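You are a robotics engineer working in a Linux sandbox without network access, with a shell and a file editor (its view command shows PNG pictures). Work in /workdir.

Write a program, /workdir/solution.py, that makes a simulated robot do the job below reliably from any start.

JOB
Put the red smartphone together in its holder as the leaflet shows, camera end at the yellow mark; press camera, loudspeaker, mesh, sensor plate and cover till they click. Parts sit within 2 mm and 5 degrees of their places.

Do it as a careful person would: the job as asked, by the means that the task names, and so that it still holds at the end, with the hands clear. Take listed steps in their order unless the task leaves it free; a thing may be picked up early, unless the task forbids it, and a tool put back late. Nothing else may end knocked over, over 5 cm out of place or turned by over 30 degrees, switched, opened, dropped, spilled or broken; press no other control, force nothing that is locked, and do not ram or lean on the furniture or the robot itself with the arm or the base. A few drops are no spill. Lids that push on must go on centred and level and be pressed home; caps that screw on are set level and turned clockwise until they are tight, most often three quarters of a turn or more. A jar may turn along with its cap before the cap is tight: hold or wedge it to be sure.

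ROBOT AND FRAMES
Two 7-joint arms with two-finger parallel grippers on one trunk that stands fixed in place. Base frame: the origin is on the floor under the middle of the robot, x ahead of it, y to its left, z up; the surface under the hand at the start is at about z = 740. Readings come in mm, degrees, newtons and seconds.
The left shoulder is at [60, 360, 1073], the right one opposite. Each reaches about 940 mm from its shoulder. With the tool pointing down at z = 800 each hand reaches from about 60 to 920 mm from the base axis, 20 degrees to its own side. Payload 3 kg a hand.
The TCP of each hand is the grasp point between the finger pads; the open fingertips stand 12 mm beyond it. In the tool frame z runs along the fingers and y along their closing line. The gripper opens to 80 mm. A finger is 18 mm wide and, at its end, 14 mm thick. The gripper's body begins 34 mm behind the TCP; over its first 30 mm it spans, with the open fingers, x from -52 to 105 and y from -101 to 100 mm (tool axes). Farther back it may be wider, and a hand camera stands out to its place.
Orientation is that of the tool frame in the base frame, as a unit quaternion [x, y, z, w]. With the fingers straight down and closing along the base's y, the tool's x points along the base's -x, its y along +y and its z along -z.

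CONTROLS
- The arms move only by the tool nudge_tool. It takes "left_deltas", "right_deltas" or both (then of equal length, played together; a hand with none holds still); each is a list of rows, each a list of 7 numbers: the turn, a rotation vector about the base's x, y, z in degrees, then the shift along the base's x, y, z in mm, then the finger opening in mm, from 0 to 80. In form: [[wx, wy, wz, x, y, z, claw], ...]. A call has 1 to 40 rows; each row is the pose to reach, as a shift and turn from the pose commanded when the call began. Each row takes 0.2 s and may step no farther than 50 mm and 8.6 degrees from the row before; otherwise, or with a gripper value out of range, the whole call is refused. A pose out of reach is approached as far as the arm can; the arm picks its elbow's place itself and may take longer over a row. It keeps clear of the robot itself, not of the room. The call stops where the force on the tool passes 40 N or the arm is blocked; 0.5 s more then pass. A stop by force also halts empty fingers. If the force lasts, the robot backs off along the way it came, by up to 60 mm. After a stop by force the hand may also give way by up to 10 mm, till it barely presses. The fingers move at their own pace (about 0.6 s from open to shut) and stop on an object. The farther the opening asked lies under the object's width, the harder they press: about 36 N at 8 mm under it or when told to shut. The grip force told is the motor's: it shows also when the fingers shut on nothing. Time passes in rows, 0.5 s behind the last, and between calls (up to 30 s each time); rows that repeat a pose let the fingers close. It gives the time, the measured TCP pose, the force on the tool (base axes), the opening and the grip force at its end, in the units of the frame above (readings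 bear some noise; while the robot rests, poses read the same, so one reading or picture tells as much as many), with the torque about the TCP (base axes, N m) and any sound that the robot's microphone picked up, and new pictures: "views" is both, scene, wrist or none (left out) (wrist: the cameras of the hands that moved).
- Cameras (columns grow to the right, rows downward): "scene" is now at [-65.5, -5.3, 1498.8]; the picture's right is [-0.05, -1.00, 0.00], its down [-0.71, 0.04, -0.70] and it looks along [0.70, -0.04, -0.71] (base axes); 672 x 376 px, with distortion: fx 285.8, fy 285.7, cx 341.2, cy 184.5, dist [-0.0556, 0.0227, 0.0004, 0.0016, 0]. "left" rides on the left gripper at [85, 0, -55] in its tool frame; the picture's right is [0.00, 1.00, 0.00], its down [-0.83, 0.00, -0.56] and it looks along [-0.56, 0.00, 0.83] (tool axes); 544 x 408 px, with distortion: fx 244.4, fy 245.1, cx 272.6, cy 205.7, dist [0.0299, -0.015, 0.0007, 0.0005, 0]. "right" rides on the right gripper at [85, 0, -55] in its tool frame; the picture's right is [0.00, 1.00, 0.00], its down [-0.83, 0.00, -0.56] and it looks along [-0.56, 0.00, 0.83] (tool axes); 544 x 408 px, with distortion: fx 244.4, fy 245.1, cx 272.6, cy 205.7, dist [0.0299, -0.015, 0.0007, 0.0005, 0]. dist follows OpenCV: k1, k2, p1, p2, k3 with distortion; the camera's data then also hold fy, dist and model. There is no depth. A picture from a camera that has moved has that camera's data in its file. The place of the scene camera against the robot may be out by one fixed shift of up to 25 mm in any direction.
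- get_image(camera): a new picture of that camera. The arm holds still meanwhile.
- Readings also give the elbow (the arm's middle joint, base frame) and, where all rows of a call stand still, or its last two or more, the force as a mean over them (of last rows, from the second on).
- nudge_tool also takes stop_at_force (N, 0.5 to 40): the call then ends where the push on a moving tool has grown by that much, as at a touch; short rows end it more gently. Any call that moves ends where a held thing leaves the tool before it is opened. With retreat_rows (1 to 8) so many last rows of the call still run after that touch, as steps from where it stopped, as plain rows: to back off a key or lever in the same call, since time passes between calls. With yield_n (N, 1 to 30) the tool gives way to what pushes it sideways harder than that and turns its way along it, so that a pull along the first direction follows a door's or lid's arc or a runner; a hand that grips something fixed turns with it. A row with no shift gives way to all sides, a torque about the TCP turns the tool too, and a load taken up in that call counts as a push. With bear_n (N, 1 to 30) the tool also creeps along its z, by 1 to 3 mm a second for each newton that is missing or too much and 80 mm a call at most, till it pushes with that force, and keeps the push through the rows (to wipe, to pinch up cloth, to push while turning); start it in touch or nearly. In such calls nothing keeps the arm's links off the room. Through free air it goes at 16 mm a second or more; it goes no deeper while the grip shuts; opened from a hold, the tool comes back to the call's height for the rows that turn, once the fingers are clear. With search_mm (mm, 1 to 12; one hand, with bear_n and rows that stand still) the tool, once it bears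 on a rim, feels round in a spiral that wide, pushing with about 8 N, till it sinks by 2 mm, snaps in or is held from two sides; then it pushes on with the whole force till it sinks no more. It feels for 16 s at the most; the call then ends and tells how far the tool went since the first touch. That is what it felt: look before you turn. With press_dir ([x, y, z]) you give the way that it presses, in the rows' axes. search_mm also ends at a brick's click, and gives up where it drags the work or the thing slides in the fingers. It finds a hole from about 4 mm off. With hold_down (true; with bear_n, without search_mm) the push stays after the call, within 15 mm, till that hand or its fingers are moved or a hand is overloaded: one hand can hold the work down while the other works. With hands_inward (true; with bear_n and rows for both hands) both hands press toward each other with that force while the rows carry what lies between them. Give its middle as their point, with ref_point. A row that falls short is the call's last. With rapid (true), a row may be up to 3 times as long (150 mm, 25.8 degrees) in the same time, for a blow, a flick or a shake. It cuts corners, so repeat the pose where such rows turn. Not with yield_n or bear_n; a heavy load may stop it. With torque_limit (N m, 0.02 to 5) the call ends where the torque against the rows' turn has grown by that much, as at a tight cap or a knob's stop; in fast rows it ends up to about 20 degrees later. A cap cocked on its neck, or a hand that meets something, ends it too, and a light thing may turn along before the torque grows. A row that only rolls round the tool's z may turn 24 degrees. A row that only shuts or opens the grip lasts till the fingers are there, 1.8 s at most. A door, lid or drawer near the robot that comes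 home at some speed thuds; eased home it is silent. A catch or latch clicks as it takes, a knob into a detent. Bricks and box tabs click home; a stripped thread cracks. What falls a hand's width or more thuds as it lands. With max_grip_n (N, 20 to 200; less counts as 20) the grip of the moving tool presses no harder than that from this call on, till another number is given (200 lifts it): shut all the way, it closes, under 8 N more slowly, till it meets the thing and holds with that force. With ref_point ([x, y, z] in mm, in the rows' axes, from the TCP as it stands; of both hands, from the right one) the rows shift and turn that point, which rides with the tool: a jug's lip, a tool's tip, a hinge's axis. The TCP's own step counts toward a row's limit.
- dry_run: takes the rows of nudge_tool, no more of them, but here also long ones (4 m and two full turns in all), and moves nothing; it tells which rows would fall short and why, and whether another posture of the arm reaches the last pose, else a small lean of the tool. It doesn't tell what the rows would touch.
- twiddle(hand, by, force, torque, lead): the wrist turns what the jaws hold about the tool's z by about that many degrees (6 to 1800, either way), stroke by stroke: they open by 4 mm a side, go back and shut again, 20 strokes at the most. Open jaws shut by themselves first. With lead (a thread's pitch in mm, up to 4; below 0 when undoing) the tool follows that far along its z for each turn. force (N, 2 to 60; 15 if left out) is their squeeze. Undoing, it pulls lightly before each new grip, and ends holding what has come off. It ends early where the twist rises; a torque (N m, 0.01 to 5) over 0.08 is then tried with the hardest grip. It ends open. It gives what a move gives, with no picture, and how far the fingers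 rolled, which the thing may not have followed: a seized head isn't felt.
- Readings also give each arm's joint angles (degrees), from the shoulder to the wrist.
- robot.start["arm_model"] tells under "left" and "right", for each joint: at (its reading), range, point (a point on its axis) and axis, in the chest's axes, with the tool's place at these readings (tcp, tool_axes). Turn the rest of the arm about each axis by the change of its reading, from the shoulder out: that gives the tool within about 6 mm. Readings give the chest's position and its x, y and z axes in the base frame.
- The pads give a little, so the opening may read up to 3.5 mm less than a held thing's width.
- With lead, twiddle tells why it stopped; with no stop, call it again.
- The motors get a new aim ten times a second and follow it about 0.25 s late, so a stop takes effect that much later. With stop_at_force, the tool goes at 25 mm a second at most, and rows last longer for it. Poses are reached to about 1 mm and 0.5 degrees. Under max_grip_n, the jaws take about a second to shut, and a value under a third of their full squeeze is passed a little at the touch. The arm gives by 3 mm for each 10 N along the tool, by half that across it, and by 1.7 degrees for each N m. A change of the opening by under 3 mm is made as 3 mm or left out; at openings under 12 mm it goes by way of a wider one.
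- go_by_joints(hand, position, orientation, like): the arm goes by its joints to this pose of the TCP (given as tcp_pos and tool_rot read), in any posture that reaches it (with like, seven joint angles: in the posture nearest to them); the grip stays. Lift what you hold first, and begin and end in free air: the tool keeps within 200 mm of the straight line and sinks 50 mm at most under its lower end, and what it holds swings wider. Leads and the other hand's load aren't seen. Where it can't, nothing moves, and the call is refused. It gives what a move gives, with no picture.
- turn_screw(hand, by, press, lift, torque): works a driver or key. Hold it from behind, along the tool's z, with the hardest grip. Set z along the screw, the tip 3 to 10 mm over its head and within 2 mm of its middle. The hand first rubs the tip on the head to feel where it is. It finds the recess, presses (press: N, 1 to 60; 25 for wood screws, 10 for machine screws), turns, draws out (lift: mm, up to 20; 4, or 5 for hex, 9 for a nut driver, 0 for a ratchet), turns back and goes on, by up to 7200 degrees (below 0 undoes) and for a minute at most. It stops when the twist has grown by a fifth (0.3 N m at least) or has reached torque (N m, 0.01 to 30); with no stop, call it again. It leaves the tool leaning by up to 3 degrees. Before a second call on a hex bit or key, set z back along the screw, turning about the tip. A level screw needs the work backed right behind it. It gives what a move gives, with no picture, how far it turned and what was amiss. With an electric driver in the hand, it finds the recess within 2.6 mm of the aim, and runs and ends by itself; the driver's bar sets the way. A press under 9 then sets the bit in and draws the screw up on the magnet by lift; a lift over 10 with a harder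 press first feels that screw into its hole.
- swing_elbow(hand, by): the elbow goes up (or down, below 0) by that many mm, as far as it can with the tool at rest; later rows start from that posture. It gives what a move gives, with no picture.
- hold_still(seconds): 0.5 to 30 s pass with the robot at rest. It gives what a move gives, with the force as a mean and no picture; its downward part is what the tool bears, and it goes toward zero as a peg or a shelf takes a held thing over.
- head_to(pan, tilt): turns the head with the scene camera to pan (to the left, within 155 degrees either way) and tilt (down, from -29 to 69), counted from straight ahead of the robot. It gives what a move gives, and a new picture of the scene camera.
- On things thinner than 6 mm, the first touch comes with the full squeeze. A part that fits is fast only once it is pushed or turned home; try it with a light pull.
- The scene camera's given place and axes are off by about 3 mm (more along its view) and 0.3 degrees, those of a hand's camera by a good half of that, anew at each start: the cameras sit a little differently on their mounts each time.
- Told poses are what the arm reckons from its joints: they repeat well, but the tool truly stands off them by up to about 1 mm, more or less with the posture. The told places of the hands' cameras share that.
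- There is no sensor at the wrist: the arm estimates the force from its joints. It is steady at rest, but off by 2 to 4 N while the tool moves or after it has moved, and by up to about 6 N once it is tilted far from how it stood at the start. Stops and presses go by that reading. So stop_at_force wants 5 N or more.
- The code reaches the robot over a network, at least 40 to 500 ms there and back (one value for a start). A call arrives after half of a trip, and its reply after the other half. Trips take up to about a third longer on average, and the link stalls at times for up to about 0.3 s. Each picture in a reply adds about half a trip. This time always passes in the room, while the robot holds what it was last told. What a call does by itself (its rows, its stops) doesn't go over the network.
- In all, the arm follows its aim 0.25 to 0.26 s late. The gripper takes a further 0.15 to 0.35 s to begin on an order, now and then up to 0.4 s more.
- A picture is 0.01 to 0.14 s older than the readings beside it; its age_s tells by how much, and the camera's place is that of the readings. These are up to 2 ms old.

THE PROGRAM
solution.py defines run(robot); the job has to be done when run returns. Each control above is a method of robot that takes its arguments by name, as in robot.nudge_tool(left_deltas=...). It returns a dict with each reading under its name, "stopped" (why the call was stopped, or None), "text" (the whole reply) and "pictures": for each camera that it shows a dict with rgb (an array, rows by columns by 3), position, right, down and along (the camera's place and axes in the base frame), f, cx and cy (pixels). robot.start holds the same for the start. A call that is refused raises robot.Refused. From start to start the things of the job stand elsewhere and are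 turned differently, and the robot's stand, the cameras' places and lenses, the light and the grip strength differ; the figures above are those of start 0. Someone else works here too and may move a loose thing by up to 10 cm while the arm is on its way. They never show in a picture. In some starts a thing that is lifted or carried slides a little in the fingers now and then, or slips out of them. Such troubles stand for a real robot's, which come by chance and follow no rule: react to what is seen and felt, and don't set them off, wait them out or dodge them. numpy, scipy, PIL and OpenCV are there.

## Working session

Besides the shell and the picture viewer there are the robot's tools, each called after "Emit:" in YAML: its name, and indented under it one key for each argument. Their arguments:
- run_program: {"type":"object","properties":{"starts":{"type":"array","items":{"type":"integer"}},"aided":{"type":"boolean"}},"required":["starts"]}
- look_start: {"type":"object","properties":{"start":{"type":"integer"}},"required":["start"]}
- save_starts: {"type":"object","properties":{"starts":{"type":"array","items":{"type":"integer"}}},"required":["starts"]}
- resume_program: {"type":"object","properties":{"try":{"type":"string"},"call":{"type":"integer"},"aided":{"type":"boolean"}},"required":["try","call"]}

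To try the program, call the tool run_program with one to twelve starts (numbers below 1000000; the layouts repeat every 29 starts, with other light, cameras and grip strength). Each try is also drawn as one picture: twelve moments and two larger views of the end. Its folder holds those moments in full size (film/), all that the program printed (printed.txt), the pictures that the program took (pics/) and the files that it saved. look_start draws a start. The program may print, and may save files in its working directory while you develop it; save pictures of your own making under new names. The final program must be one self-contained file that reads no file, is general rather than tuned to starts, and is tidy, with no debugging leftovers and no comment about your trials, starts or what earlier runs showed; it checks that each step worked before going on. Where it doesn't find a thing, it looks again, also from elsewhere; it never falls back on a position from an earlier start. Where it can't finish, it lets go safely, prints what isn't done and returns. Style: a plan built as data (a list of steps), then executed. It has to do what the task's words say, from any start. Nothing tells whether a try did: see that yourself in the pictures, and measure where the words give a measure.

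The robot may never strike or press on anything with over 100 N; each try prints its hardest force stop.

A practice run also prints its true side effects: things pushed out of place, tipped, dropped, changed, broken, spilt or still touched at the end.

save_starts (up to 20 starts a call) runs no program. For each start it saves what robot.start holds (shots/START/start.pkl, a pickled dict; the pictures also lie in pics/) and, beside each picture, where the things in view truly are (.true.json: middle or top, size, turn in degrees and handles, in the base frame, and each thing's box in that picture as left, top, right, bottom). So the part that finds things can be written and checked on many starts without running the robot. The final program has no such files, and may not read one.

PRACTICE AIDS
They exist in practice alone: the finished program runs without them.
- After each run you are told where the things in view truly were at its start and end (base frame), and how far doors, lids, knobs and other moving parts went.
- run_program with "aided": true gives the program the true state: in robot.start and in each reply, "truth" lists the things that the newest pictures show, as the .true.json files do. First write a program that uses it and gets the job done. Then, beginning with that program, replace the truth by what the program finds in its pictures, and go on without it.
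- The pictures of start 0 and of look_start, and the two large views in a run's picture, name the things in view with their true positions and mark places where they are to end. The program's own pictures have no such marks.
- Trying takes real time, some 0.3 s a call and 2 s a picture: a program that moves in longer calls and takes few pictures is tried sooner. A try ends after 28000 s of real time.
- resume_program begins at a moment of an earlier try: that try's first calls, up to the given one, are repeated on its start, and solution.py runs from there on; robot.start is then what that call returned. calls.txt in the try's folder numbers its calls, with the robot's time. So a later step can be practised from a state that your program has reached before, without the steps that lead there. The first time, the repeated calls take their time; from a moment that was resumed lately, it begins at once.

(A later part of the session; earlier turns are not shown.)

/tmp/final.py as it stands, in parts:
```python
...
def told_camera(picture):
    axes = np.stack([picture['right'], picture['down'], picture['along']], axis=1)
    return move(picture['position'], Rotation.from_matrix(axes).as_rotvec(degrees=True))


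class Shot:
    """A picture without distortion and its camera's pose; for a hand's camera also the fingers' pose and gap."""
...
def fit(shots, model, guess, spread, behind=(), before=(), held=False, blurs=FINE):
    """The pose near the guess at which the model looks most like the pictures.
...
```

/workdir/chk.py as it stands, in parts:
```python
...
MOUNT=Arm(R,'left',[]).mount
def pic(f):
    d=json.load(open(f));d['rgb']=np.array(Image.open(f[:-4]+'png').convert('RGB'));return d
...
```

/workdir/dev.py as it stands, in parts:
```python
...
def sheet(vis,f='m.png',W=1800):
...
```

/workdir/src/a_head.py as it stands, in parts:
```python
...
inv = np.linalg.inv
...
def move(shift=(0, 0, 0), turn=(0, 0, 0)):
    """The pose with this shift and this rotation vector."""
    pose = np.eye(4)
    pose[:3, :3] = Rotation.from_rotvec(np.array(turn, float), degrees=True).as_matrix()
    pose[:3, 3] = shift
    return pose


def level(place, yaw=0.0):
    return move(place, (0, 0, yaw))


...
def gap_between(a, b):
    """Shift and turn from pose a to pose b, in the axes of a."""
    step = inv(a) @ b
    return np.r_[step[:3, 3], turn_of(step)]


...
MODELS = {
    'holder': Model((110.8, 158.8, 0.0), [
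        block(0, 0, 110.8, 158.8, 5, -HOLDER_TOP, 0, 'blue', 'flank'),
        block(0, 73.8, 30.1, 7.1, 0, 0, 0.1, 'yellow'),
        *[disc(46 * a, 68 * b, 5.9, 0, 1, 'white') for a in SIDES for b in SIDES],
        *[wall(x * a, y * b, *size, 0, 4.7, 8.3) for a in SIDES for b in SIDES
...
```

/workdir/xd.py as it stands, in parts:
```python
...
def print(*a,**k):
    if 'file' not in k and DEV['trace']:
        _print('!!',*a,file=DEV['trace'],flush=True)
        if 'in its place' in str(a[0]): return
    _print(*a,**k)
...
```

```bash
cd /workdir && cat src/c_arm.py src/d_plan.py
```

```text
# ---------------------------------------------------------------- arms

TABLE = 740.0
HOVER = TABLE + 27          # the hand and its load pass over everything at this height
TRAVEL = TABLE + 33
ROW_SHIFT, ROW_TURN = 45.0, 8.0     # the longest step of one row
CARRY_SHIFT = 25.0
WRIST_BACK, WRIST_SIDE = 219.0, 88.0    # the wrist, from the fingertips
STRETCH = 712.0                         # the wrist's reach from the shoulder
YAW_RANGE = {'left': (-200, 110), 'right': (-110, 200)}  # from the direction in which the arm points
ELBOW_ROOM = 240.0          # round the parked hand
WIND_UP = 45.0              # the upper arm's greatest roll

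Thing = namedtuple('Thing', 'model pose')


class Trouble(Exception):
    """A move that went wrong; the step has to be begun again."""


class Impasse(Exception):
    """A reason why the job cannot be finished."""


def lean_and_yaw(tips):
    """The fingers' lean from upright, as a rotation vector in the hand's own axes, and their yaw."""
    axis = np.cross(tips[2, :3], [0, 0, 1])
    lean = axis / (np.linalg.norm(axis) + 1e-12) * tilt_of(tips)
    return lean, yaw_of(tips @ move(turn=-lean))


def underside(model):
    width, length = model.size[:2] / 2
    return np.array(list(product(np.linspace(-width, width, 9), np.linspace(-length, length, 17), [model.foot])))


@cache
def hand_points(opening, inner=0):
    """Points on the fingers, which shut by inner mm each, and on the underside of the gripper's body."""
    fingers = product(np.linspace(-9, 9, 7), np.linspace(-inner, FINGER_THICK, 8), (0, 12), SIDES)
    body = product((-105, -50, 0, 52), range(-100, 101, 25), [46])
    return np.array([[x, a * (opening / 2 + y), z] for x, y, z, a in fingers] + list(body))


class Arm:
    """One arm, steered by the pose of the point between its fingertips."""

    def __init__(self, robot, side, sounds):
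        self.robot, self.side, self.sounds = robot, side, sounds
        start = robot.start
        self.shoulder = (np.array(start['chest position'])
                         + np.array(start['arm_model'][side]['point'][1]) @ np.array(start['chest axes']))
        self.rest = level((500, 1.22 * self.shoulder[1], TABLE + 240))
        self.note(start)
        self.posture = self.joints
        self.aim, self.opening = self.tips, 80.0     # as last commanded
        self.load = None                             # the part in the fingers: its model and its pose there
        self.mount = inv(self.tips) @ told_camera(start['pictures'][side])

    def note(self, reply):
        def reading(name):
            return np.array(reply[f'{self.side}_{name}'], float)

        tool = move(reading('tcp_pos'), Rotation.from_quat(reading('tool_rot')).as_rotvec(degrees=True))
        self.reply, self.tips, self.joints = reply, tool @ TIPS, reading('joint angles')
        self.gap, self.squeeze = float(reading('grip_width')), float(reading('finger_force'))
        self.sounds += re.findall(r'\b(snap|click|pop)', reply['text'].partition('heard')[2])

    def wrist_yaw(self, tips):
        """The yaw of this pose as the wrist would count it, and how far that is inside the wrist's range."""
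        low, high = heading(carry(tips, (0, 0, WRIST_BACK)) - self.shoulder) + np.array(YAW_RANGE[self.side])
        middle = (low + high) / 2
        offset = wrap(lean_and_yaw(tips)[1] - middle)
        return middle + offset, high - middle - abs(offset)

    def overreach(self, tips):
        shoulder = carry(inv(tips), self.shoulder)
        return np.hypot(shoulder[2] - WRIST_BACK, np.hypot(*shoulder[:2]) - WRIST_SIDE) - STRETCH

    def reaches(self, tips):
        apart = np.linalg.norm(tips[:2, 3] - self.rest[:2, 3] * (1, -1)) > ELBOW_ROOM
        return apart and self.overreach(tips) <= 0 and self.wrist_yaw(tips)[1] >= 0

    def drawn_in(self, tips):
        """The pose, moved toward the shoulder if it is out of reach."""
        home = (self.shoulder - tips[:3, 3]) * (1, 1, 0)
        return move(1.1 * max(0, self.overreach(tips)) * home / np.linalg.norm(home)) @ tips

    def clear(self, tips, opening, height):
        """The pose, raised if need be till the hand and its load are above the height."""
        lowest = carry(tips, hand_points(round(opening)))[:, 2].min()
        if self.load:
            lowest = min(lowest, carry(tips @ self.load.pose, underside(self.load.model))[:, 2].min())
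        return raised(tips, max(0, height - lowest))

    def line(self, start, end, step=ROW_SHIFT):
        """Poses from start to end, the wrist turning the way that it can."""
        a, b = (np.r_[pose[:3, 3], lean_and_yaw(pose)[0], self.wrist_yaw(pose)[0]] for pose in (start, end))
        shift, turn = np.linalg.norm(b[:3] - a[:3]), np.linalg.norm(b[3:6] - a[3:6]) + abs(b[6] - a[6])
        step = min(step, CARRY_SHIFT) if self.load else step
        count = int(np.ceil(max(shift / step + turn / 20, turn / ROW_TURN, 1)))
        poses = [level(p[:3], p[6]) @ move(turn=p[3:6]) for p in np.linspace(a, b, count + 1)[1:]]
        return poses if turn < 10 else [self.drawn_in(pose) for pose in poses]

    def play(self, poses, opening=None, **options):
        """Run through the poses; ends early where the robot stops the call."""
        self.opening = self.opening if opening is None else float(np.clip(opening, 0, 80))
        while poses:
            now, rows = self.aim @ inv(TIPS), []
            for self.aim in poses[:40]:
                tool = self.aim @ inv(TIPS)
                rows.append([*turn_of(tool @ inv(now)), *(tool[:3, 3] - now[:3, 3]), self.opening])
                if np.linalg.norm(rows[-1][:3]) > 150:
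                    break
            poses = poses[len(rows):]
            try:
                self.note(self.robot.nudge_tool(**{f'{self.side}_deltas': np.round(rows, 3).tolist()},
                                                **{k: v for k, v in options.items() if k != 'views' or not poses}))
            except self.robot.Refused as refusal:
                self.aim = self.tips
                raise Trouble(f'a move was refused ({refusal})') from refusal
            # The robot does not tell its commanded pose; the arm scatters round it by half a millimetre.
            miss = gap_between(self.aim, self.tips)
            lost = self.reply['stopped'] or np.abs(miss[:3]).max() > 2 or np.abs(miss[3:]).max() > 0.8
            self.aim = self.tips if lost else self.aim @ move(0.25 * miss[:3])
            if self.reply['stopped'] or np.abs(miss).max() > 4:
                break
            poses = poses and self.line(self.aim, poses[0])[:-1] + poses

    def go(self, *stations, opening=None, step=ROW_SHIFT, rest=0, **options):
        """Move through free air, from station to station."""
        for _ in range(3):
            poses = [self.aim]
            for station in stations:
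                if np.abs(gap_between(poses[-1], station)).max() > 0.8:
                    poses += self.line(poses[-1], station, step) + [station]
            self.play(poses[1:-1] + [stations[-1]] * (1 + rest), opening, **options)
            if (stop := self.reply['stopped']):
                if self.load and 'left the tool' in stop:       # it fell some way back from where the hand has stopped
                    back = (poses[0] - self.tips)[:3, 3] * (1, 1, 0)
                    fallen = move(back * 30 / max(30, np.linalg.norm(back))) @ self.tips @ self.load.pose
                    self.load = Thing(self.load.model, inv(self.tips) @ fallen)
                if self.load or 'left the tool' not in stop:    # shut fingers that leave a part are no loss
                    raise Trouble(f"the {self.side} arm {stop.split(';')[0]}")
                continue
            miss = np.abs(gap_between(self.tips, stations[-1])).max()
            if miss < 2:
                return
            if miss > 20:
                break
            stations = stations[-1:]
        raise Trouble(f'the {self.side} arm fell short')

    def wound_up(self):
        """Wide turns of the hand roll the upper arm round bit by bit, till the shoulder's joints are at their ends."""
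        return abs(self.joints[2] - self.posture[2]) > WIND_UP

    def unwind(self):
        """Take up the first posture again, with the hand at rest."""
        tool = self.rest @ inv(TIPS)
        with suppress(self.robot.Refused):
            self.note(self.robot.go_by_joints(hand=self.side, position=tool[:3, 3].tolist(), like=self.posture.tolist(),
                                              orientation=Rotation.from_matrix(tool[:3, :3]).as_quat().tolist()))
            self.aim = self.tips

    def grip(self, opening, **options):
        self.play([self.aim] * 5, opening, **options)

    def settle(self, target, tolerance):
        """Come down onto the target till the arm happens to stop close to it; False if the hand is held up."""
        poses = self.line(self.aim, target, 3.0)
        for slack in np.linspace(1, 2, 10):
            self.play(poses + [target], stop_at_force=12)
            miss = gap_between(target, self.tips)[:3]
            if self.reply['stopped'] or miss[2] > 1.1:
                return False
            if (np.abs(miss) < slack * np.array(tolerance)).all():
                break
            poses = [raised(target, 2.5), target]
        return True

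    def shot(self):
        pictures = self.reply.get('pictures') or {}
        if self.side not in pictures:
            pictures = self.robot.get_image(camera=self.side)['pictures']
        return Shot(pictures[self.side], self.tips @ self.mount, self.tips, self.gap)

    def calibrate(self, shots):
        """Shift the camera on its mount till the open fingers appear where they are; gives the shots set right."""
        for blurs in (ROUGH, FINE):
            own = [Shot(shot.picture, self.mount, np.eye(4), shot.gap) for shot in shots]
            seen = fit(own, finger_model(shots[0].gap), np.eye(4), [20, 20, 20, 0, 0, 0], held=True, blurs=blurs)
            self.mount = inv(seen.pose) @ self.mount
        return [Shot(shot.picture, shot.tips @ self.mount, shot.tips, shot.gap) for shot in shots]


# ---------------------------------------------------------------- the plan

# seat: the part's place on the frame (the frame's own is in the holder).
# across: the fingers take it by its sides, else by its ends.
# offset: how far off its middle they take it, to clear its neighbours and the holder's brackets.
# height: the fingertips over its foot.  hinge: how far its far edge is tipped up as it is set in.
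Step = namedtuple('Step', 'part seat across offset height hinge clicks')
PLAN = [
    Step('frame', (0, 0, 0), True, 0, 0.4, 0, False),
    Step('camera', (-13.7, 52.3, FLOOR), False, 6.7, 2.0, 0, True),
    Step('earpiece', (6.8, 52.3, FLOOR), False, 0, 2.2, 0, False),
    Step('motor', (20.5, 52.3, FLOOR), False, 1.8, 2.8, 7, False),
    Step('loudspeaker', (13.7, -49.6, FLOOR), False, -6.7, 1.8, 0, True),
    Step('mesh', (13.7, -53.75, FLOOR + 4), False, -3, 1.2, 0, True),
    Step('port board', (-13.4, -49.6, FLOOR), False, 6, 1.8, 0, False),
    Step('main board', (0, 32.1, FLOOR), True, 0, 1.6, 0, False),
    Step('sensor plate', (0, 32.1, FLOOR + 3.6), True, 0, -0.8, 0, True),
    Step('battery', (0, -9.7, FLOOR), True, 0, 2.5, 0, False),
    Step('cover', (0, 0, 1.6), True, 0, 4.2, 0, True),
]
FRAME, COVER = PLAN[0], PLAN[-1]
LOOSE_UNDER_COVER = ('earpiece', 'motor', 'port board', 'battery')

LOWEST_EDGE = 8.8           # of a leaning finger, from its middle
LEANS = range(-15, 36, 5)   # about the closing line; below 0 the camera goes down
SWINGS = (0, -10, 10, -20, 20)
BRACKETS_BEGIN = 39.0       # fingers farther than this from the frame's middle meet the holder's brackets
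BACK_OF_BENCH = 170.0       # behind the holder's middle, where the leaflet leans
BENCH = np.array([(-295.0, -215.0), (420.0, BACK_OF_BENCH)])    # round the holder, which is screwed to it
SPARE_PLACES = sorted(product(range(-180, 181, 30), range(-175, 76, 25)), key=lambda p: np.hypot(p[0], p[1] + 125))
DETOUR = 100.0              # the cost of laying a part down to take it again
TOPPLE = 36.0               # the lean at which a part that stands on edge falls over
MEETING = np.array([600.0, 0.0, TABLE + 160])   # where a part passes from hand to hand
TRIES = 14

# hold: the fingertips' pose on the part.  swing: how far the closing fingers turn the part.
# direct: the part can be put into its seat, or be righted, like this.
Way = namedtuple('Way', 'cost hold across width swing direct')
# tips: the fingertips' pose as the part is taken.  way: None for a fingertip on its top.
# hinge: None if the part has to be laid down and taken anew.
Grip = namedtuple('Grip', 'arm tips opening way hinge')


@cache
def assembled(steps):
    """The parts of these steps in their seats, as one thing."""
    blocks = [[(colour, np.add(corners, step.seat)) for colour, corners in block]
              for step in PLAN if step in steps for block in MODELS[step.part].blocks]
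    return Model(MODELS['frame'].size, blocks)


@cache
def ways_to_hold(step, model):
    """The ways of taking a part between the fingers, the best first."""
    ways = []
    for across in (True, False):
        width, length = model.size[[0, 1] if across else [1, 0]]
        offsets = np.array([0, -0.4, 0.4, -0.8, 0.8, -1, 1]) * min(length / 2 + 2, 48)
        low = model.foot + np.clip(model.size[2] - 4, 0.3, 1.5)
        if model.roll == 180:       # by one end, which leaves the other end to the other hand
            useful = product([a * (0.1 * length + FINGER_WIDTH / 2) for a in SIDES if across], [low], [0])
        elif model.roll == 90:      # by both ends, so that a lean of the hand topples it
            useful = product([] if across else [0], [low], (0, -5, -10))
        else:
            spots = offsets[np.abs(offsets) < BRACKETS_BEGIN] if length > 70 else [step.offset]
            useful = product(spots if across == step.across else [], [step.height], LEANS)
        kinds = [(*kind, True) for kind in useful] + list(product(offsets, [low], LEANS, [False]))
        for (offset, height, lean, direct), flip, swing in product(kinds if width < 70 else (), (0, 180), SWINGS):
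            height += 0.6 * LOWEST_EDGE * abs(np.sin(np.radians(lean)))    # a mere corner has to reach deeper
            upright = level((0, offset, height), flip + 90) if across else level((offset, 0, height), flip)
            cost = abs(lean) + 3 * abs(swing) + (0.2 * abs(offset) if direct else DETOUR + 25 * abs(offset) / length)
            cost += 15 * (model.roll == 90 and not flip)    # it would topple onto its face
            ways.append(Way(cost, upright @ move(turn=(0, lean, 0)), across, width, swing, direct))
    return sorted(ways, key=lambda way: way.cost)


def swung(way):
    """A part turned about the upright through the fingertips."""
    pivot = move(way.hold[:3, 3])
    return pivot @ level((0, 0, 0), way.swing) @ inv(pivot)


def hinged(model, angle):
    """A part tipped about its near edge."""
    edge = move((0, model.size[1] / 2, 0))
    return inv(edge) @ move(turn=(angle, 0, 0)) @ edge


def bite(model, pose, tips, across):
    """How far the pads reach down the part's sides, clear of its round corners, at the side where that is less."""
    width, length, height = model.size[[0, 1, 2] if across else [1, 0, 2]]
    spots = np.linspace(-1, 1, 41) * (length / 2 - 2.5)
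    edges = [[(a * width / 2, t, height) if across else (t, a * width / 2, height) for t in spots] for a in SIDES]
    edges = carry(inv(tips) @ pose, edges)
    return np.where(np.abs(edges[..., 0]) < 8, edges[..., 2], 0).max(axis=1).min()


class Obstacles:
    """Upright boxes that the hand and its load have to keep out of."""

    def __init__(self, boxes):
        self.frames = np.array([inv(flattened(box.pose))[:2] for box in boxes])
        self.halves = np.array([box.size / 2 for box in boxes])
        self.tops = np.array([box.pose[2, 3] for box in boxes])[:, None]

    def aside(self, points):
        """How far each point is beside each box."""
        within = self.frames[:, :, :3] @ points.T + self.frames[:, :, 3:]
        return (np.abs(within) - self.halves[:, :, None]).max(axis=1)

    def lift(self, points, ground):
        """How far the points have to rise to pass over the ground and the boxes; below 0 if they may sink."""
        over_boxes = (self.tops - points[:, 2])[self.aside(points) < 0.7]
        return 0.3 + over_boxes.max(initial=ground - points[:, 2].min())

    def clearance(self, points):
        """How far the points keep aside from the boxes that they are not above; 6 mm is plenty."""
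        return self.aside(points)[points[:, 2] < self.tops].min(initial=6)


def edge_lift(model, pose):
    """How far its tilt lifts a thing's edges over its middle, across and along."""
    return np.abs(pose[2, :2]) * model.size[:2] / 2


def flattened(pose, height=None):
    return level((*pose[:2, 3], pose[2, 3] if height is None else height), yaw_of(pose))


def steadied(model, pose):
    """The pose without those tilts that are too slight to be told from none."""
    lean, yaw = lean_and_yaw(pose)
    return level(pose[:3, 3], yaw) @ move(turn=lean * np.r_[edge_lift(model, pose)[::-1] > 0.9, 0])
```

```bash
cd /workdir && ls runs | tail -30; ls runs/042_start166 | head; cat runs/042_start166/printed.txt; cat k.sh mk.sh; cat xd.py | head -60
```

```text
037_start148
037_start152
038_start143
039_start143
040_start131
040_start135
040_start143
040_start152
041_start130
041_start131
041_start137
041_start144
042_start160
042_start161
042_start162
042_start163
042_start164
042_start165
042_start166
042_start167
042_start168
042_start169
042_start170
042_start171
043_start167
044_start167
045_start166
045_start167
045_start169
045_start170
calls.txt
film
film.png
pics
printed.txt
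solution.py
frame: in its place
camera: in its place
earpiece: the left arm fell short; trying again
earpiece: in its place
motor: in its place
loudspeaker: in its place
mesh: in its place
port board: in its place
main board: in its place
sensor plate: in its place
battery: in its place
cover: in its place
#!/bin/bash
# k.sh run part lines : compact story of one part
F='s/  */ /g; s/\.0\([],]\)/\1/g; s/\. / /g; s/\.\]/]/g'
sed -n "/===== $2/,/!! $2: in its/p" runs/$1/trace.txt | grep -v "spot\|phone\|sighted\|turned\|change\|true-held" | sed "$F" | cut -c1-150 | awk -v A="$4" '/\[s[0-9]+\]/{t=$0;sub(/^[^ ]* /,"",t);next} /both/{print $0, t; next} /above/{if(A)print $0,t;next} /lead/{next} {print}' | head -$3
#!/bin/bash
# mk.sh experiment.py  -> development build
cat src/[a-e]*.py devhooks.py "$@" > solution.py

# ---- development wrapper
TN={'frame':'compact phone frame','camera':'twin camera','earpiece':'earpiece','motor':'vibration motor','loudspeaker':'loudspeaker','mesh':'slotted speaker mesh','port board':'charging port board','main board':'small main board','sensor plate':'fingerprint sensor plate','battery':'compact battery','cover':'compact back cover'}
DEV={'part':'start','trace':None,'robot':None}
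def say(*w):
    r=DEV['robot'];print(f'#{r.n}',*w,file=DEV['trace'],flush=True)
_shot=Arm.shot
def shot(self):
    s=keep(_shot(self),DEV['part']);t=DEV['robot'].truth.get(TN.get(DEV['part']))
    say(f'   [s{SHOTS[0]:03d}]',(t['centre'],t['yaw'],t['tilt'],t['foot_top_z']) if t else '');return s
Arm.shot=shot
_do=Job.do
def do(self,step):
    DEV['part']=step.part;say('=====',step.part,f'real {time.time()-DEV["robot"].t0:.0f}');return _do(self,step)
Job.do=do
_print=print
def print(*a,**k):
    if 'file' not in k and DEV['trace']:
        _print('!!',*a,file=DEV['trace'],flush=True)
        if 'in its place' in str(a[0]): return
    _print(*a,**k)
_run=run
def run(robot):
    DEV['robot']=Logged(robot);DEV['trace']=open('trace.txt','w');_run(DEV['robot']);print('calls',DEV['robot'].n,'real',int(time.time()-DEV['robot'].t0))
_ih=Job.in_hand
def in_hand(self,step,arm,shot,behind):
    t=DEV['robot'].truth.get(TN[step.part]);m,held=arm.load
    if t: say('   true-held',(np.array(t['centre'])-carry(shot.tips@held,(0,0,(m.top+m.foot)/2)))@shot.tips[:3,:3],'tilt',t['tilt'],'exp',round(tilt_of(shot.tips@held),1))
    return _ih(self,step,arm,shot,behind)
Job.in_hand=in_hand
```

```bash
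cd /workdir && grep -n "held\|placed\|at grip\|trying again" runs/045_start166/printed.txt | head -50; echo; grep -n "held\|placed\|at grip\|trying again" runs/045_start170/printed.txt | head -50
```

```text
1:frame: the left arm stopped in row 8 (left hand): the held thing left the tool; trying again
```

```bash
cd /workdir && for s in 166 170; do grep -n "===== earpiece" -A40 runs/045_start$s/trace.txt | grep -v "spot\|turned" | cut -c1-170 | head -24; echo; done; head -5 runs/042_start166/calls.txt | cut -c1-300; cat t46.py
```

```text
119:#59 ===== earpiece real 102
120-#59 lead [ 644.01 -190.19  750.      0.      0.     92.49] 0
121-#60    [s030] ([644.0, -190.0, 752.0], -87.0, 0, [750.0, 755.0])
124-#60   above left 0 [ 643.42 -189.67  749.99    0.88   -1.49  -86.25] 0.77
125-#61    [s031] ([644.0, -190.0, 752.0], -87.0, 0, [750.0, 755.0])
126-#61   both 0 [ 643.68 -190.73  748.35    0.13   -2.88  -86.45] 0.8 lift [0.29 0.01]
127-#63   at grip left [ 0.    0.    2.66  0.   -5.    0.  ] 0 27 6 [-0.16 -0.09 -0.12 -0.06  0.11  0.47]
128-#64   gap 11.9
129-#64    [s032] ([644.0, -190.0, 753.0], -87.0, 0, [750.0, 755.0])
130-#64    true-held [-0.63  0.28  2.01] tilt 0 exp 0.1
131-#64   held [-0.   -0.06  0.54 -0.   -1.36  0.  ] 0.73
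132-#66    [s033] ([800.0, 16.0, 767.0], -90.0, 7, [764.0, 771.0])
133-#66   phone 0 [747.11  20.05 751.67   0.     0.   -90.1 ]
134-#66    true-held [-1.54  0.61  1.01] tilt 7 exp 6.1
135-#66   held [-0.   -0.15 -0.05 -0.   -0.48  0.  ] 0.75
136-#66   phone 0 [747.1   20.03 751.66   0.     0.   -90.12]
137-#68   placed None [-0.18  0.03  0.95  0.01 -0.15 -0.35]
138-#70 lead [799.39  13.12 754.66   0.     0.   -90.12] 0
139-#71    [s034] ([800.0, 13.0, 758.0], -90.0, 0, [755.0, 760.0])
140-#71   phone 0 [746.82  20.22 751.61   0.     0.   -90.03]
142-#71   above left 0 [799.28  13.49 754.65   2.09  -0.16 -89.17] 0.85
143-#72    [s035] ([800.0, 13.0, 758.0], -90.0, 0, [755.0, 760.0])
144-#72   phone 0 [746.85  20.24 751.19   0.     0.   -90.1 ]
145-#72   both 0 [799.32  13.29 753.98   1.37  -0.94 -89.5 ] 0.87 lift [0.09 0.15]

95:#53 ===== earpiece real 97
96-#53 lead [ 627.38 -214.53  750.      0.      0.     92.46] 0
97-#54    [s026] ([627.0, -213.0, 752.0], -88.0, 0, [750.0, 755.0])
101-#54   above right 0 [ 627.69 -214.8   751.5    -2.76    2.44   91.54] 0.64
102-#55    [s027] ([627.0, -213.0, 752.0], -88.0, 0, [750.0, 755.0])
103-#55   both 0 [ 627.5  -214.5   750.9    -0.99    1.23   91.8 ] 0.72 lift [0.12 0.11]
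104-#57   at grip right [ -0.    0.    2.2   0.    0.  180. ] 0 27 6 [-0.12 -0.05 -0.2   0.24  0.08  0.11]
105-#58   gap 11.7
106-#58    [s028] ([627.0, -213.0, 753.0], -88.0, 0, [751.0, 756.0])
107-#58    true-held [ 1.61  0.41 -0.4 ] tilt 0 exp 0.2
108-#58   held [-0.01 -0.01  0.63  0.   -1.12  0.  ] 0.68
109-#60    [s029] ([801.0, -36.0, 766.0], -89.0, 6, [762.0, 769.0])
110-#60   phone 0 [749.31 -31.07 753.25   0.     0.   -89.78]
111-#60    true-held [ 1.44  0.71 -0.64] tilt 6 exp 5.9
112-#60   held [-0.    0.06 -0.01  0.   -0.15 -0.  ] 0.8
113-#60   phone 0 [749.31 -31.07 753.25   0.     0.   -89.78]
114-#62   placed None [ 0.09  0.38  1.05 -0.08 -0.3   0.22]
115-#64 lead [801.63 -37.67 756.25   0.     0.   -89.78] 0
116-#65    [s030] ([801.0, -36.0, 758.0], -90.0, 0, [755.0, 760.0])
117-#65   phone 0 [749.24 -31.23 753.25   0.     0.   -89.97]
119-#65   above right 0 [801.79 -37.68 756.23  -1.2    0.28 -89.38] 0.82
120-#66    [s031] ([801.0, -36.0, 758.0], -90.0, 0, [755.0, 760.0])
121-#66   phone 0 [749.23 -31.26 753.38   0.     0.   -89.98]
122-#66   both 0 [801.86 -37.54 756.16  -0.53   1.11 -89.38] 0.84 lift [0.11 0.06]

1 2.3 s nudge_tool
2 4.1 s nudge_tool
3 7.5 s nudge_tool
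4 10.0 s nudge_tool
5 11.3 s nudge_tool
from chk import *
run=sys.argv[1];a,b=map(int,sys.argv[2:4]);V=[]
for f in sorted(glob.glob(f'runs/{run}/pics/*.json')):
    n=int(os.path.basename(f)[:3])
    if a<=n<=b and 'true' not in f:
        d=pic(f);print(os.path.basename(f)[:5],d.get('time_s'),desc(told_camera(d)@inv(MOUNT)).round().tolist())
        im=(255*(d['rgb']/255)**.7).astype(np.uint8)[::-1,::-1];im=cv2.resize(im,None,fx=.6,fy=.6,interpolation=cv2.INTER_AREA);cv2.putText(im,str(n),(3,14),0,.5,(255,255,0),1,cv2.LINE_AA);V.append(im)
sheet(V,W=1650)
```

```bash
cd /workdir && python t46.py 042_start166 28 42; ls runs/042_start166/pics | sed -n 55,90p | tr '\n' ' '; sed -n 58,72p runs/042_start166/calls.txt
```

```text
030_l None [722.0, 233.0, 751.0, -0.0, 0.0, 3.0]
033_l None [748.0, 19.0, 763.0, -0.0, -0.0, 0.0]
039_l None [751.0, 20.0, 776.0, 0.0, -0.0, 0.0]
041_l None [749.0, 20.0, 767.0, 0.0, -0.0, -0.0]
042_l None [706.0, -154.0, 785.0, 5.0, -13.0, -95.0]
062_left.json 062_left.png 071_left.json 071_left.png 072_left.json 072_left.png 077_left.json 077_left.png 080_left.json 080_left.png 081_left.json 081_left.png 082_left.json 082_left.png 087_left.json 087_left.png 089_left.json 089_left.png 093_left.json 093_left.png 100_left.json 100_left.png 101_left.json 101_left.png 105_left.json 105_left.png 107_left.json 107_left.png 118_left.json 118_left.png 119_left.json 119_left.png 120_left.json 120_left.png 121_left.json 121_left.png 58 134.1 s nudge_tool
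59 136.7 s nudge_tool
60 138.0 s nudge_tool
61 141.9 s nudge_tool
62 142.7 s nudge_tool
63 143.6 s nudge_tool
64 146.7 s nudge_tool
65 148.9 s nudge_tool
66 150.1 s nudge_tool
67 155.6 s nudge_tool
68 158.4 s nudge_tool
69 162.2 s nudge_tool
70 163.8 s nudge_tool
71 166.2 s nudge_tool
72 167.4 s nudge_tool
```

```bash
cd /workdir && python t46.py 042_start166 42 72; cat chk.py | head -50
```

```text
042_l None [706.0, -154.0, 785.0, 5.0, -13.0, -95.0]
044_l None [711.0, -116.0, 769.0, 0.0, -10.0, -94.0]
048_l None [711.0, -115.0, 752.0, 0.0, -10.0, -94.0]
050_l None [800.0, 28.0, 765.0, 2.0, -9.0, -90.0]
060_l None [795.0, -19.0, 781.0, 12.0, -3.0, -90.0]
062_l None [799.0, 27.0, 770.0, 6.0, -0.0, -90.0]
071_l None [642.0, -243.0, 785.0, 6.0, -11.0, -88.0]
072_l None [643.0, -190.0, 768.0, -0.0, -5.0, -87.0]
"""contact sheet: the open phone just before the cover, seen from above; offsets of the parts from their seats"""
from dev import *
import json
from PIL import Image
_s=pickle.load(open('shots/0/start.pkl','rb'))
class R: start=_s
MOUNT=Arm(R,'left',[]).mount
def pic(f):
    d=json.load(open(f));d['rgb']=np.array(Image.open(f[:-4]+'png').convert('RGB'));return d
def shots(run,last=None):
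    out=[]
    for f in [f for f in sorted(glob.glob(run+'/pics/*.json')) if 'true' not in f and 'scene' not in f][-(last or 999):]:
        d=pic(f);cam=told_camera(d)
        if out and np.abs(out[-1][1].camera-cam).max()<0.2: continue
        s=Shot(d,cam,cam@inv(MOUNT),60)
        for g in(42,80): s.clear=s.clear&Shot(d,cam,cam@inv(MOUNT),g).clear
        out.append((f,s))
    return out
def nominal(run):
    n=int(run.split('start')[1])%29
    return level((692,13,752),-45) if n==28 else level((748,70 if n in(3,13,15,18,20,26) else 20 if n in(5,8,21) else -30,752),-90)
if __name__=='__main__':
    vis=[];full=assembled(frozenset(PLAN[:-1]));sc=3.2
    print('offsets mm/deg:',[s.part for s in PLAN[1:-1] if s.part!='main board'])
    for run in sorted(sum((glob.glob(f'runs/{a}*') for a in sys.argv[1:]),[])):
        H=nominal(run);good=[]
        for f,s in shots(run,70):
            c=carry(inv(H),s.camera[:3,3])
            if abs(c[0])<100 and -140<c[1]<60 and 70<c[2]<170:
                r=fit([s],full,H,[4,4,2,0,0,2],[(MODELS['holder'],H)],blurs=(4,3,2,1.4,1,0.5))
                b=fit([s],MODELS['battery'],r.pose@move(PLAN[-2].seat),[1,1,0,0,0,1],[(MODELS['holder'],r.pose),(MODELS['frame'],r.pose)],blurs=(1,)).score
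                if r.score>0.2 and b>0.1 and np.abs(gap_between(H,r.pose)).max()<7: good.append((s,r.pose))
        good=good[-6:];A=np.array([[1/sc,0,-36],[0,-1/sc,68],[0,0,1]]);size=(int(72*sc),int(136*sc));num=0;den=1e-9;worst=[]
        for s,p in good:
            M=s.matrix(p@move((0,0,7.5)))[:,[0,1,3]]@A;fl=cv2.INTER_LINEAR|cv2.WARP_INVERSE_MAP
            X,Y=np.meshgrid(np.arange(size[0]),np.arange(size[1]));c=carry(inv(p),s.camera[:3,3])
            w=cv2.warpPerspective(s.clear.astype(np.float32),M,size,flags=fl)*(1e4/((X/sc-36-c[0])**2+(68-Y/sc-c[1])**2+c[2]**2))**12
            num=num+cv2.warpPerspective(s.rgb,M,size,flags=fl)*w[...,None];den=den+w[...,None]
        im=num/den;im=(255*np.clip(im/np.percentile(im,99),0,1)**.65).astype(np.uint8)
        for step in PLAN[1:-1]:
            if step.part=='main board': continue
            m=MODELS[step.part];G=[]
            for s,p in good:
                others=[(MODELS['holder'],p)]+[(MODELS[o.part],p@move(o.seat)) for o in PLAN[:-1] if o is not step and not(o.part=='mesh' and step.part=='loudspeaker')]
                q=fit([s],m,p@move(step.seat),[3,3,0,0,0,6],others,[(MODELS['mesh'],p@move(PLAN[5].seat))]*(step.part=='loudspeaker'),blurs=QUICK)
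                G.append((q.score,gap_between(p@move(step.seat),q.pose)))
            sco,g=max(G,key=lambda x:x[0]);worst.append(f'{np.hypot(*g[:2]):.1f}/{abs(g[5]):.0f}'+'?'*int(sco<0.3))
        cv2.putText(im,run.split('start')[1],(2,12),0,.45,(255,255,0),1,cv2.LINE_AA);vis.append(im);print(run[5:],len(good),*worst,flush=True)
    sheet(vis,W=1400)
```

View /workdir/m.png

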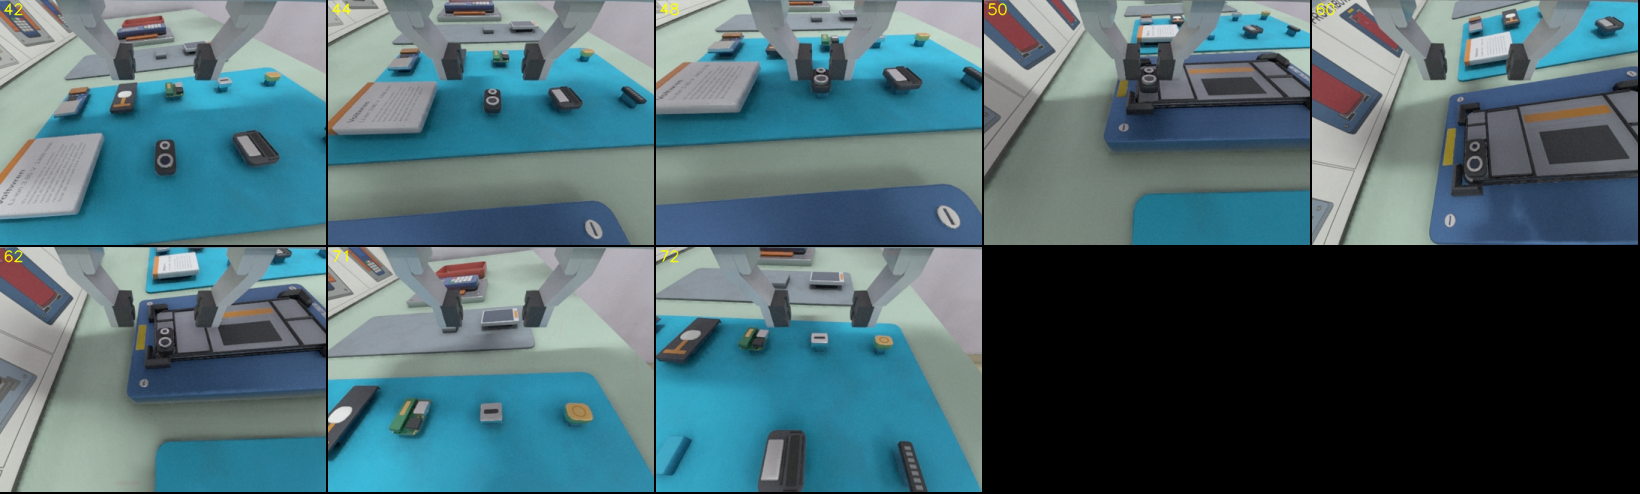

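```bash
cd /workdir && python t46.py 042_start166 72 90; cat > t47.py <<'E'
from chk import *
import sys
run=sys.argv[1]
def sh(n,gap):
    f=glob.glob(f'runs/{run}/pics/{n:03d}_*.json')[0];d=pic(f);cam=told_camera(d)
    return Shot(d,cam,cam@inv(MOUNT),gap),d
s,d=sh(77,12);print({k:v for k,v in d.items() if k!='rgb'})
E
python t47.py 042_start166
```

```text
072_l None [643.0, -190.0, 768.0, -0.0, -5.0, -87.0]
077_l None [644.0, -192.0, 750.0, -0.0, -5.0, -86.0]
080_l None [783.0, 21.0, 777.0, 6.0, 13.0, -88.0]
081_l None [783.0, 22.0, 777.0, 6.0, 13.0, -88.0]
082_l None [783.0, 21.0, 776.0, 6.0, 13.0, -88.0]
087_l None [833.0, 26.0, 790.0, -7.0, -13.0, 1.0]
089_l None [776.0, 24.0, 767.0, -0.0, -0.0, 0.0]
{'position': [638.0, -101.9, 808.8], 'right': [0.9973, 0.0736, -0.0035], 'down': [0.0594, -0.774, 0.6305], 'along': [0.0438, -0.629, -0.7762], 'f': 244.4, 'cx': 272.6, 'cy': 205.7, 'fy': 245.1, 'dist': [0.0299, -0.015, 0.0007, 0.0005, 0], 'model': 'radial', 'age_s': 0.094}
```

View /workdir/runs/042_start166/pics/077_left.png

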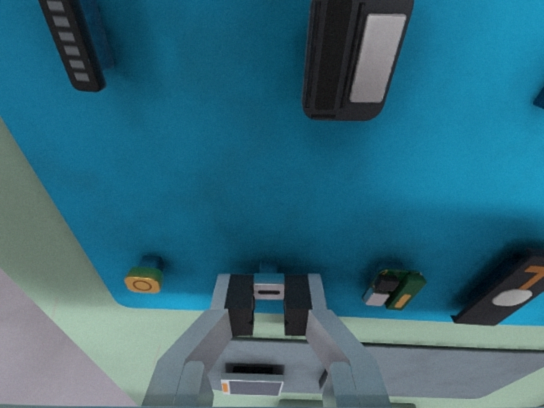

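```bash
cd /workdir && cat src/b1_vision.py | sed -n 95,234p
```

```text
def draw(patches, box, sharpness=1.25):
    """Each colour's share of each pixel in the box, and the share that no patch covers."""
    left, top, width, height = box
    shares, rest = {}, np.ones((height, width), np.float32)
    for colour, points in reversed(patches):
        share = shares.setdefault(colour, np.zeros_like(rest))
        x0, y0 = np.maximum(np.floor(points.min(axis=0)) - 3, (left, top)).astype(int)
        x1, y1 = np.minimum(np.ceil(points.max(axis=0)) + 4, (left + width, top + height)).astype(int)
        if x0 >= x1 or y0 >= y1:
            continue
        hull = cv2.convexHull(points)[:, 0]
        edges = np.roll(hull, -1, axis=0) - hull
        lengths = np.hypot(*edges.T)
        real = lengths > 0.01
        if real.sum() < 3:
            continue
        normals = np.stack([-edges[real, 1], edges[real, 0]], axis=1) / lengths[real, None]
        by_row = normals[:, 1:] * np.arange(y0, y1, dtype=np.float32) - (normals * hull[real]).sum(1, keepdims=True)
        by_column = normals[:, :1] * np.arange(x0, x1, dtype=np.float32)
        depth = (by_row[:, :, None] + by_column[:, None, :]).min(axis=0)
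        window = np.s_[y0 - top:y1 - top, x0 - left:x1 - left]
        cover = (0.5 + 0.5 * np.tanh(depth * np.float32(sharpness))) * rest[window]
        share[window] += cover
        rest[window] -= cover
    return shares, rest


class Comparison:
    """One picture against the drawing of a thing in front of its scenery."""

    def __init__(self, shot, model, pose, behind, before, held, blur):
        self.shot, self.model, self.blur = shot, model, blur
        region = np.zeros(shot.clear.shape, np.uint8)
        for _, points in faces(shot, model, pose):
            fill_hull(region, points)
        hidden = np.zeros_like(region)
        for other, its_pose in before:
            for _, points in faces(shot, other, its_pose):
                fill_hull(hidden, points)
        region = grown(region, int(4 + 2 * blur)) & (shot.open_view if held else shot.clear) & (1 - grown(hidden, 2))
        self.pixels = int(region.sum())
        if self.pixels < 80:
            return
        self.box = left, top, width, height = cv2.boundingRect(region)
        self.mask = region[top:top + height, left:left + width].astype(np.float32)
        self.used = self.mask > 0
        self.norms = [blurred(self.mask, s) + 1e-6 for s in (blur, 3 + 2 * blur)]
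        self.seen = self.edges(shot.rgb[top:top + height, left:left + width] @ model.tint)
        backdrop, bare = draw([], self.box)
        layers = []
        for other, its_pose in reversed(behind):
            backdrop, rest = draw(faces(shot, other, its_pose), self.box)
            layers += [share * bare for share in backdrop.values() if (share * bare).sum() > 2]
            bare = bare * rest
        mat = bare * shot.mats[top:top + height, left:left + width] * model.small
        grounds = [mat, bare - mat] if 2 < mat.sum() < bare.sum() - 2 else [bare]
        self.backdrop = np.stack(layers + grounds, axis=2)

    def edges(self, image):
        """Band-pass within the mask, so that soft shadows count for little."""
        image = image * self.mask[..., None]
        fine = blurred(image, self.blur) / self.norms[0][..., None]
        return (fine - 0.9 * blurred(image, 3 + 2 * self.blur) / self.norms[1][..., None])[self.used].astype(float)

    def layers(self, pose):
        shares, rest = draw(faces(self.shot, self.model, pose), self.box)
        return list(shares), np.concatenate([np.stack(list(shares.values()), axis=2),
                                             self.backdrop * rest[..., None]], axis=2)

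    def linearise(self, pose, axes):
        """Normal equations for a small move along the axes, and how much of the picture the thing explains."""
        names, layers = self.layers(pose)
        basis, own = self.edges(layers), len(names)
        usual = np.array([COLOURS[name] for name in names], float) @ self.model.tint
        rest = np.linalg.pinv(basis[:, own:], 1e-4)
        drawn = basis[:, :own] @ usual
        drawn -= basis[:, own:] @ (rest @ drawn)
        gain = np.clip((drawn * self.seen).sum() / ((drawn ** 2).sum() + 1e-6), 0.4, 3.0)
        misfit = ((self.seen - basis[:, own:] @ (rest @ self.seen) - gain * drawn) ** 2).sum()
        scenery = self.edges(self.backdrop)
        without = ((self.seen - scenery @ (np.linalg.pinv(scenery, 1e-4) @ self.seen)) ** 2).sum()
        pull = np.r_[np.full(own, 0.3 + self.blur), np.full(basis.shape[1] - own, 0.01)]
        wanted = np.vstack([gain * usual, np.full((basis.shape[1] - own, 3), 60.0)])
        weight = np.ones(len(basis))
        for _ in range(3):
            solve = inv(basis.T @ (basis * weight[:, None]) + np.diag(pull))
            colours = solve @ (basis.T @ (self.seen * weight[:, None]) + pull[:, None] * wanted)
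            error = self.seen - basis @ colours
            squares = (error ** 2).mean(axis=1)
            weight = 1 / (1 + squares / ((9 * gain) ** 2 + 4 * self.blur * squares.mean()))
        slopes = []
        for axis in axes:
            step = np.eye(6)[axis] * 0.05
            change = (self.layers(pose @ move(step[:3], step[3:]))[1] - layers) @ colours.astype(np.float32)
            slope = self.edges(change) / 0.05
            slopes.append((slope - basis @ (solve @ (basis.T @ (slope * weight[:, None])))).ravel())
        slopes = np.array(slopes).reshape(len(axes), error.size)
        weighted = slopes * np.repeat(weight, 3) / (20 * gain) ** 2
        return weighted @ slopes.T, weighted @ error.ravel(), misfit, without


Fit = namedtuple('Fit', 'pose score')
ROUGH = (5.0, 4.0, 3.0, 2.0, 1.4, 0.8, 0, 0)
FINE = (2.0, 1.4, 0.8, 0.4, 0, 0)
QUICK = (2.0, 1.0, 0.5, 0)
GRAIN = 60.0                # the contrast of a bare surface, per pixel


def fit(shots, model, guess, spread, behind=(), before=(), held=False, blurs=FINE):
    """The pose near the guess at which the model looks most like the pictures.

    spread tells how far the guess may be off along and about the thing's own axes (0 holds an axis).
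    The score is the part of the contrast in the thing's region that the thing explains.
    """
    spread = np.array(spread, float)
    axes = np.flatnonzero(spread)
    pose, score = guess, 0.0
    for blur in blurs:
        views = [Comparison(shot, model, pose, behind, before, held, blur) for shot in shots]
        terms = [view.linearise(pose, axes) for view in views if view.pixels >= 80]
        if not terms:
            return Fit(guess, 0.0)
        stiffness, force, misfit, without = (sum(term) for term in zip(*terms))
        step = np.zeros(6)
        step[axes] = np.linalg.solve(stiffness + np.diag(spread[axes] ** -2),
                                     force - gap_between(guess, pose)[axes] / spread[axes] ** 2)
        step /= max(1.0, np.abs(step[:3]).max() / (1 + blur), np.abs(step[3:]).max() / 5)
        pose, score = pose @ move(step[:3], step[3:]), 1 - misfit / without
    return Fit(pose, score)


def best_of(shots, model, poses, behind, held=False):
    """The one of these poses that suits the pictures best."""
    return max(poses, key=lambda pose: fit(shots, model, pose, [0] * 6, behind, held=held, blurs=[1.5]).score)


def lengthwise(pose):
    return [pose @ move((0, along, 0)) for along in range(-15, 16, 3)]
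```

```bash
cd /workdir && cat > t47.py <<'E'
from chk import *
import sys
run=sys.argv[1]
def sh(n,gap):
    f=glob.glob(f'runs/{run}/pics/{n:03d}_*.json')[0];d=pic(f);cam=told_camera(d)
    return Shot(d,cam,cam@inv(MOUNT),gap),d
m=MODELS['earpiece']
for n in (77,80,82):
  s,d=sh(n,11.9)
  for dz in (0,1,2,3):
    hold=level((0,0,2.66-dz),0)@move(turn=(0,-5,0))
    r=fit([s],m,s.tips@inv(hold),[0,0.2,1.5,0,2,0],[],held=True)
    r2=fit([s],m,s.tips@inv(hold),[2,1,2,0,2,0],[],held=True)
    print(n,dz,gap_between(s.tips@inv(hold),r.pose).round(2),round(r.score,2),'|',gap_between(s.tips@inv(hold),r2.pose).round(2),round(r2.score,2))
V=[]
for n in (77,80,82):
  s,d=sh(n,11.9);V.append(cv2.resize((255*(d['rgb'][250:340,210:330]/255)**.7).astype(np.uint8)[::-1,::-1],None,fx=4.5,fy=4.5,interpolation=cv2.INTER_CUBIC))
sheet(V,W=1650)
E
python t47.py 042_start166
```

```text
77 0 [ 0.01 -1.43  0.75 -0.    0.41 -0.  ] 0.77 | [ 2.41 -1.48 -0.67  0.   -1.01 -0.  ] 0.81
77 1 [ 0.   -1.43 -0.24  0.    0.51 -0.  ] 0.77 | [ 2.37 -1.48 -1.65 -0.   -0.87  0.  ] 0.81
77 2 [-0.03 -1.45 -1.21  0.    0.95 -0.  ] 0.75 | [ 2.22 -1.48 -2.55 -0.   -0.14 -0.  ] 0.79
77 3 [ 0.02 -1.14 -0.01 -0.    2.1   0.  ] -0.56 | [ 3.39 -1.31 -1.92  0.    1.34 -0.  ] -0.52
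80 0 [ 0.01 -1.47  0.68 -0.    1.88 -0.  ] 0.58 | [ 3.6  -1.52 -1.51 -0.   -0.62 -0.  ] 0.67
80 1 [ 0.01 -1.47 -0.31 -0.    2.2   0.  ] 0.56 | [ 3.55 -1.51 -2.43 -0.    1.    0.  ] 0.61
80 2 [-0.11 -1.43 -1.23 -0.    4.75 -0.  ] 0.45 | [ 3.36 -1.44 -3.15 -0.    5.7   0.  ] 0.4
80 3 [ 0.02 -1.33 -0.22 -0.    4.13 -0.  ] -0.55 | [ 2.41 -1.51 -1.62 -0.    3.69 -0.  ] -0.53
82 0 [ 0.01 -1.46  0.71 -0.    1.47 -0.  ] 0.61 | [ 3.85 -1.52 -1.62 -0.   -1.36  0.  ] 0.68
82 1 [ 0.03 -1.47 -0.29  0.    1.65  0.  ] 0.6 | [ 3.62 -1.52 -2.43 -0.    0.33 -0.  ] 0.64
82 2 [-0.1  -1.42 -1.2   0.    3.92  0.  ] 0.49 | [ 3.13 -1.43 -2.98 -0.    4.97  0.  ] 0.43
82 3 [ 0.03 -1.28 -0.09 -0.    3.34  0.  ] -0.55 | [ 1.41 -1.43 -0.87  0.    2.92 -0.  ] -0.54
```

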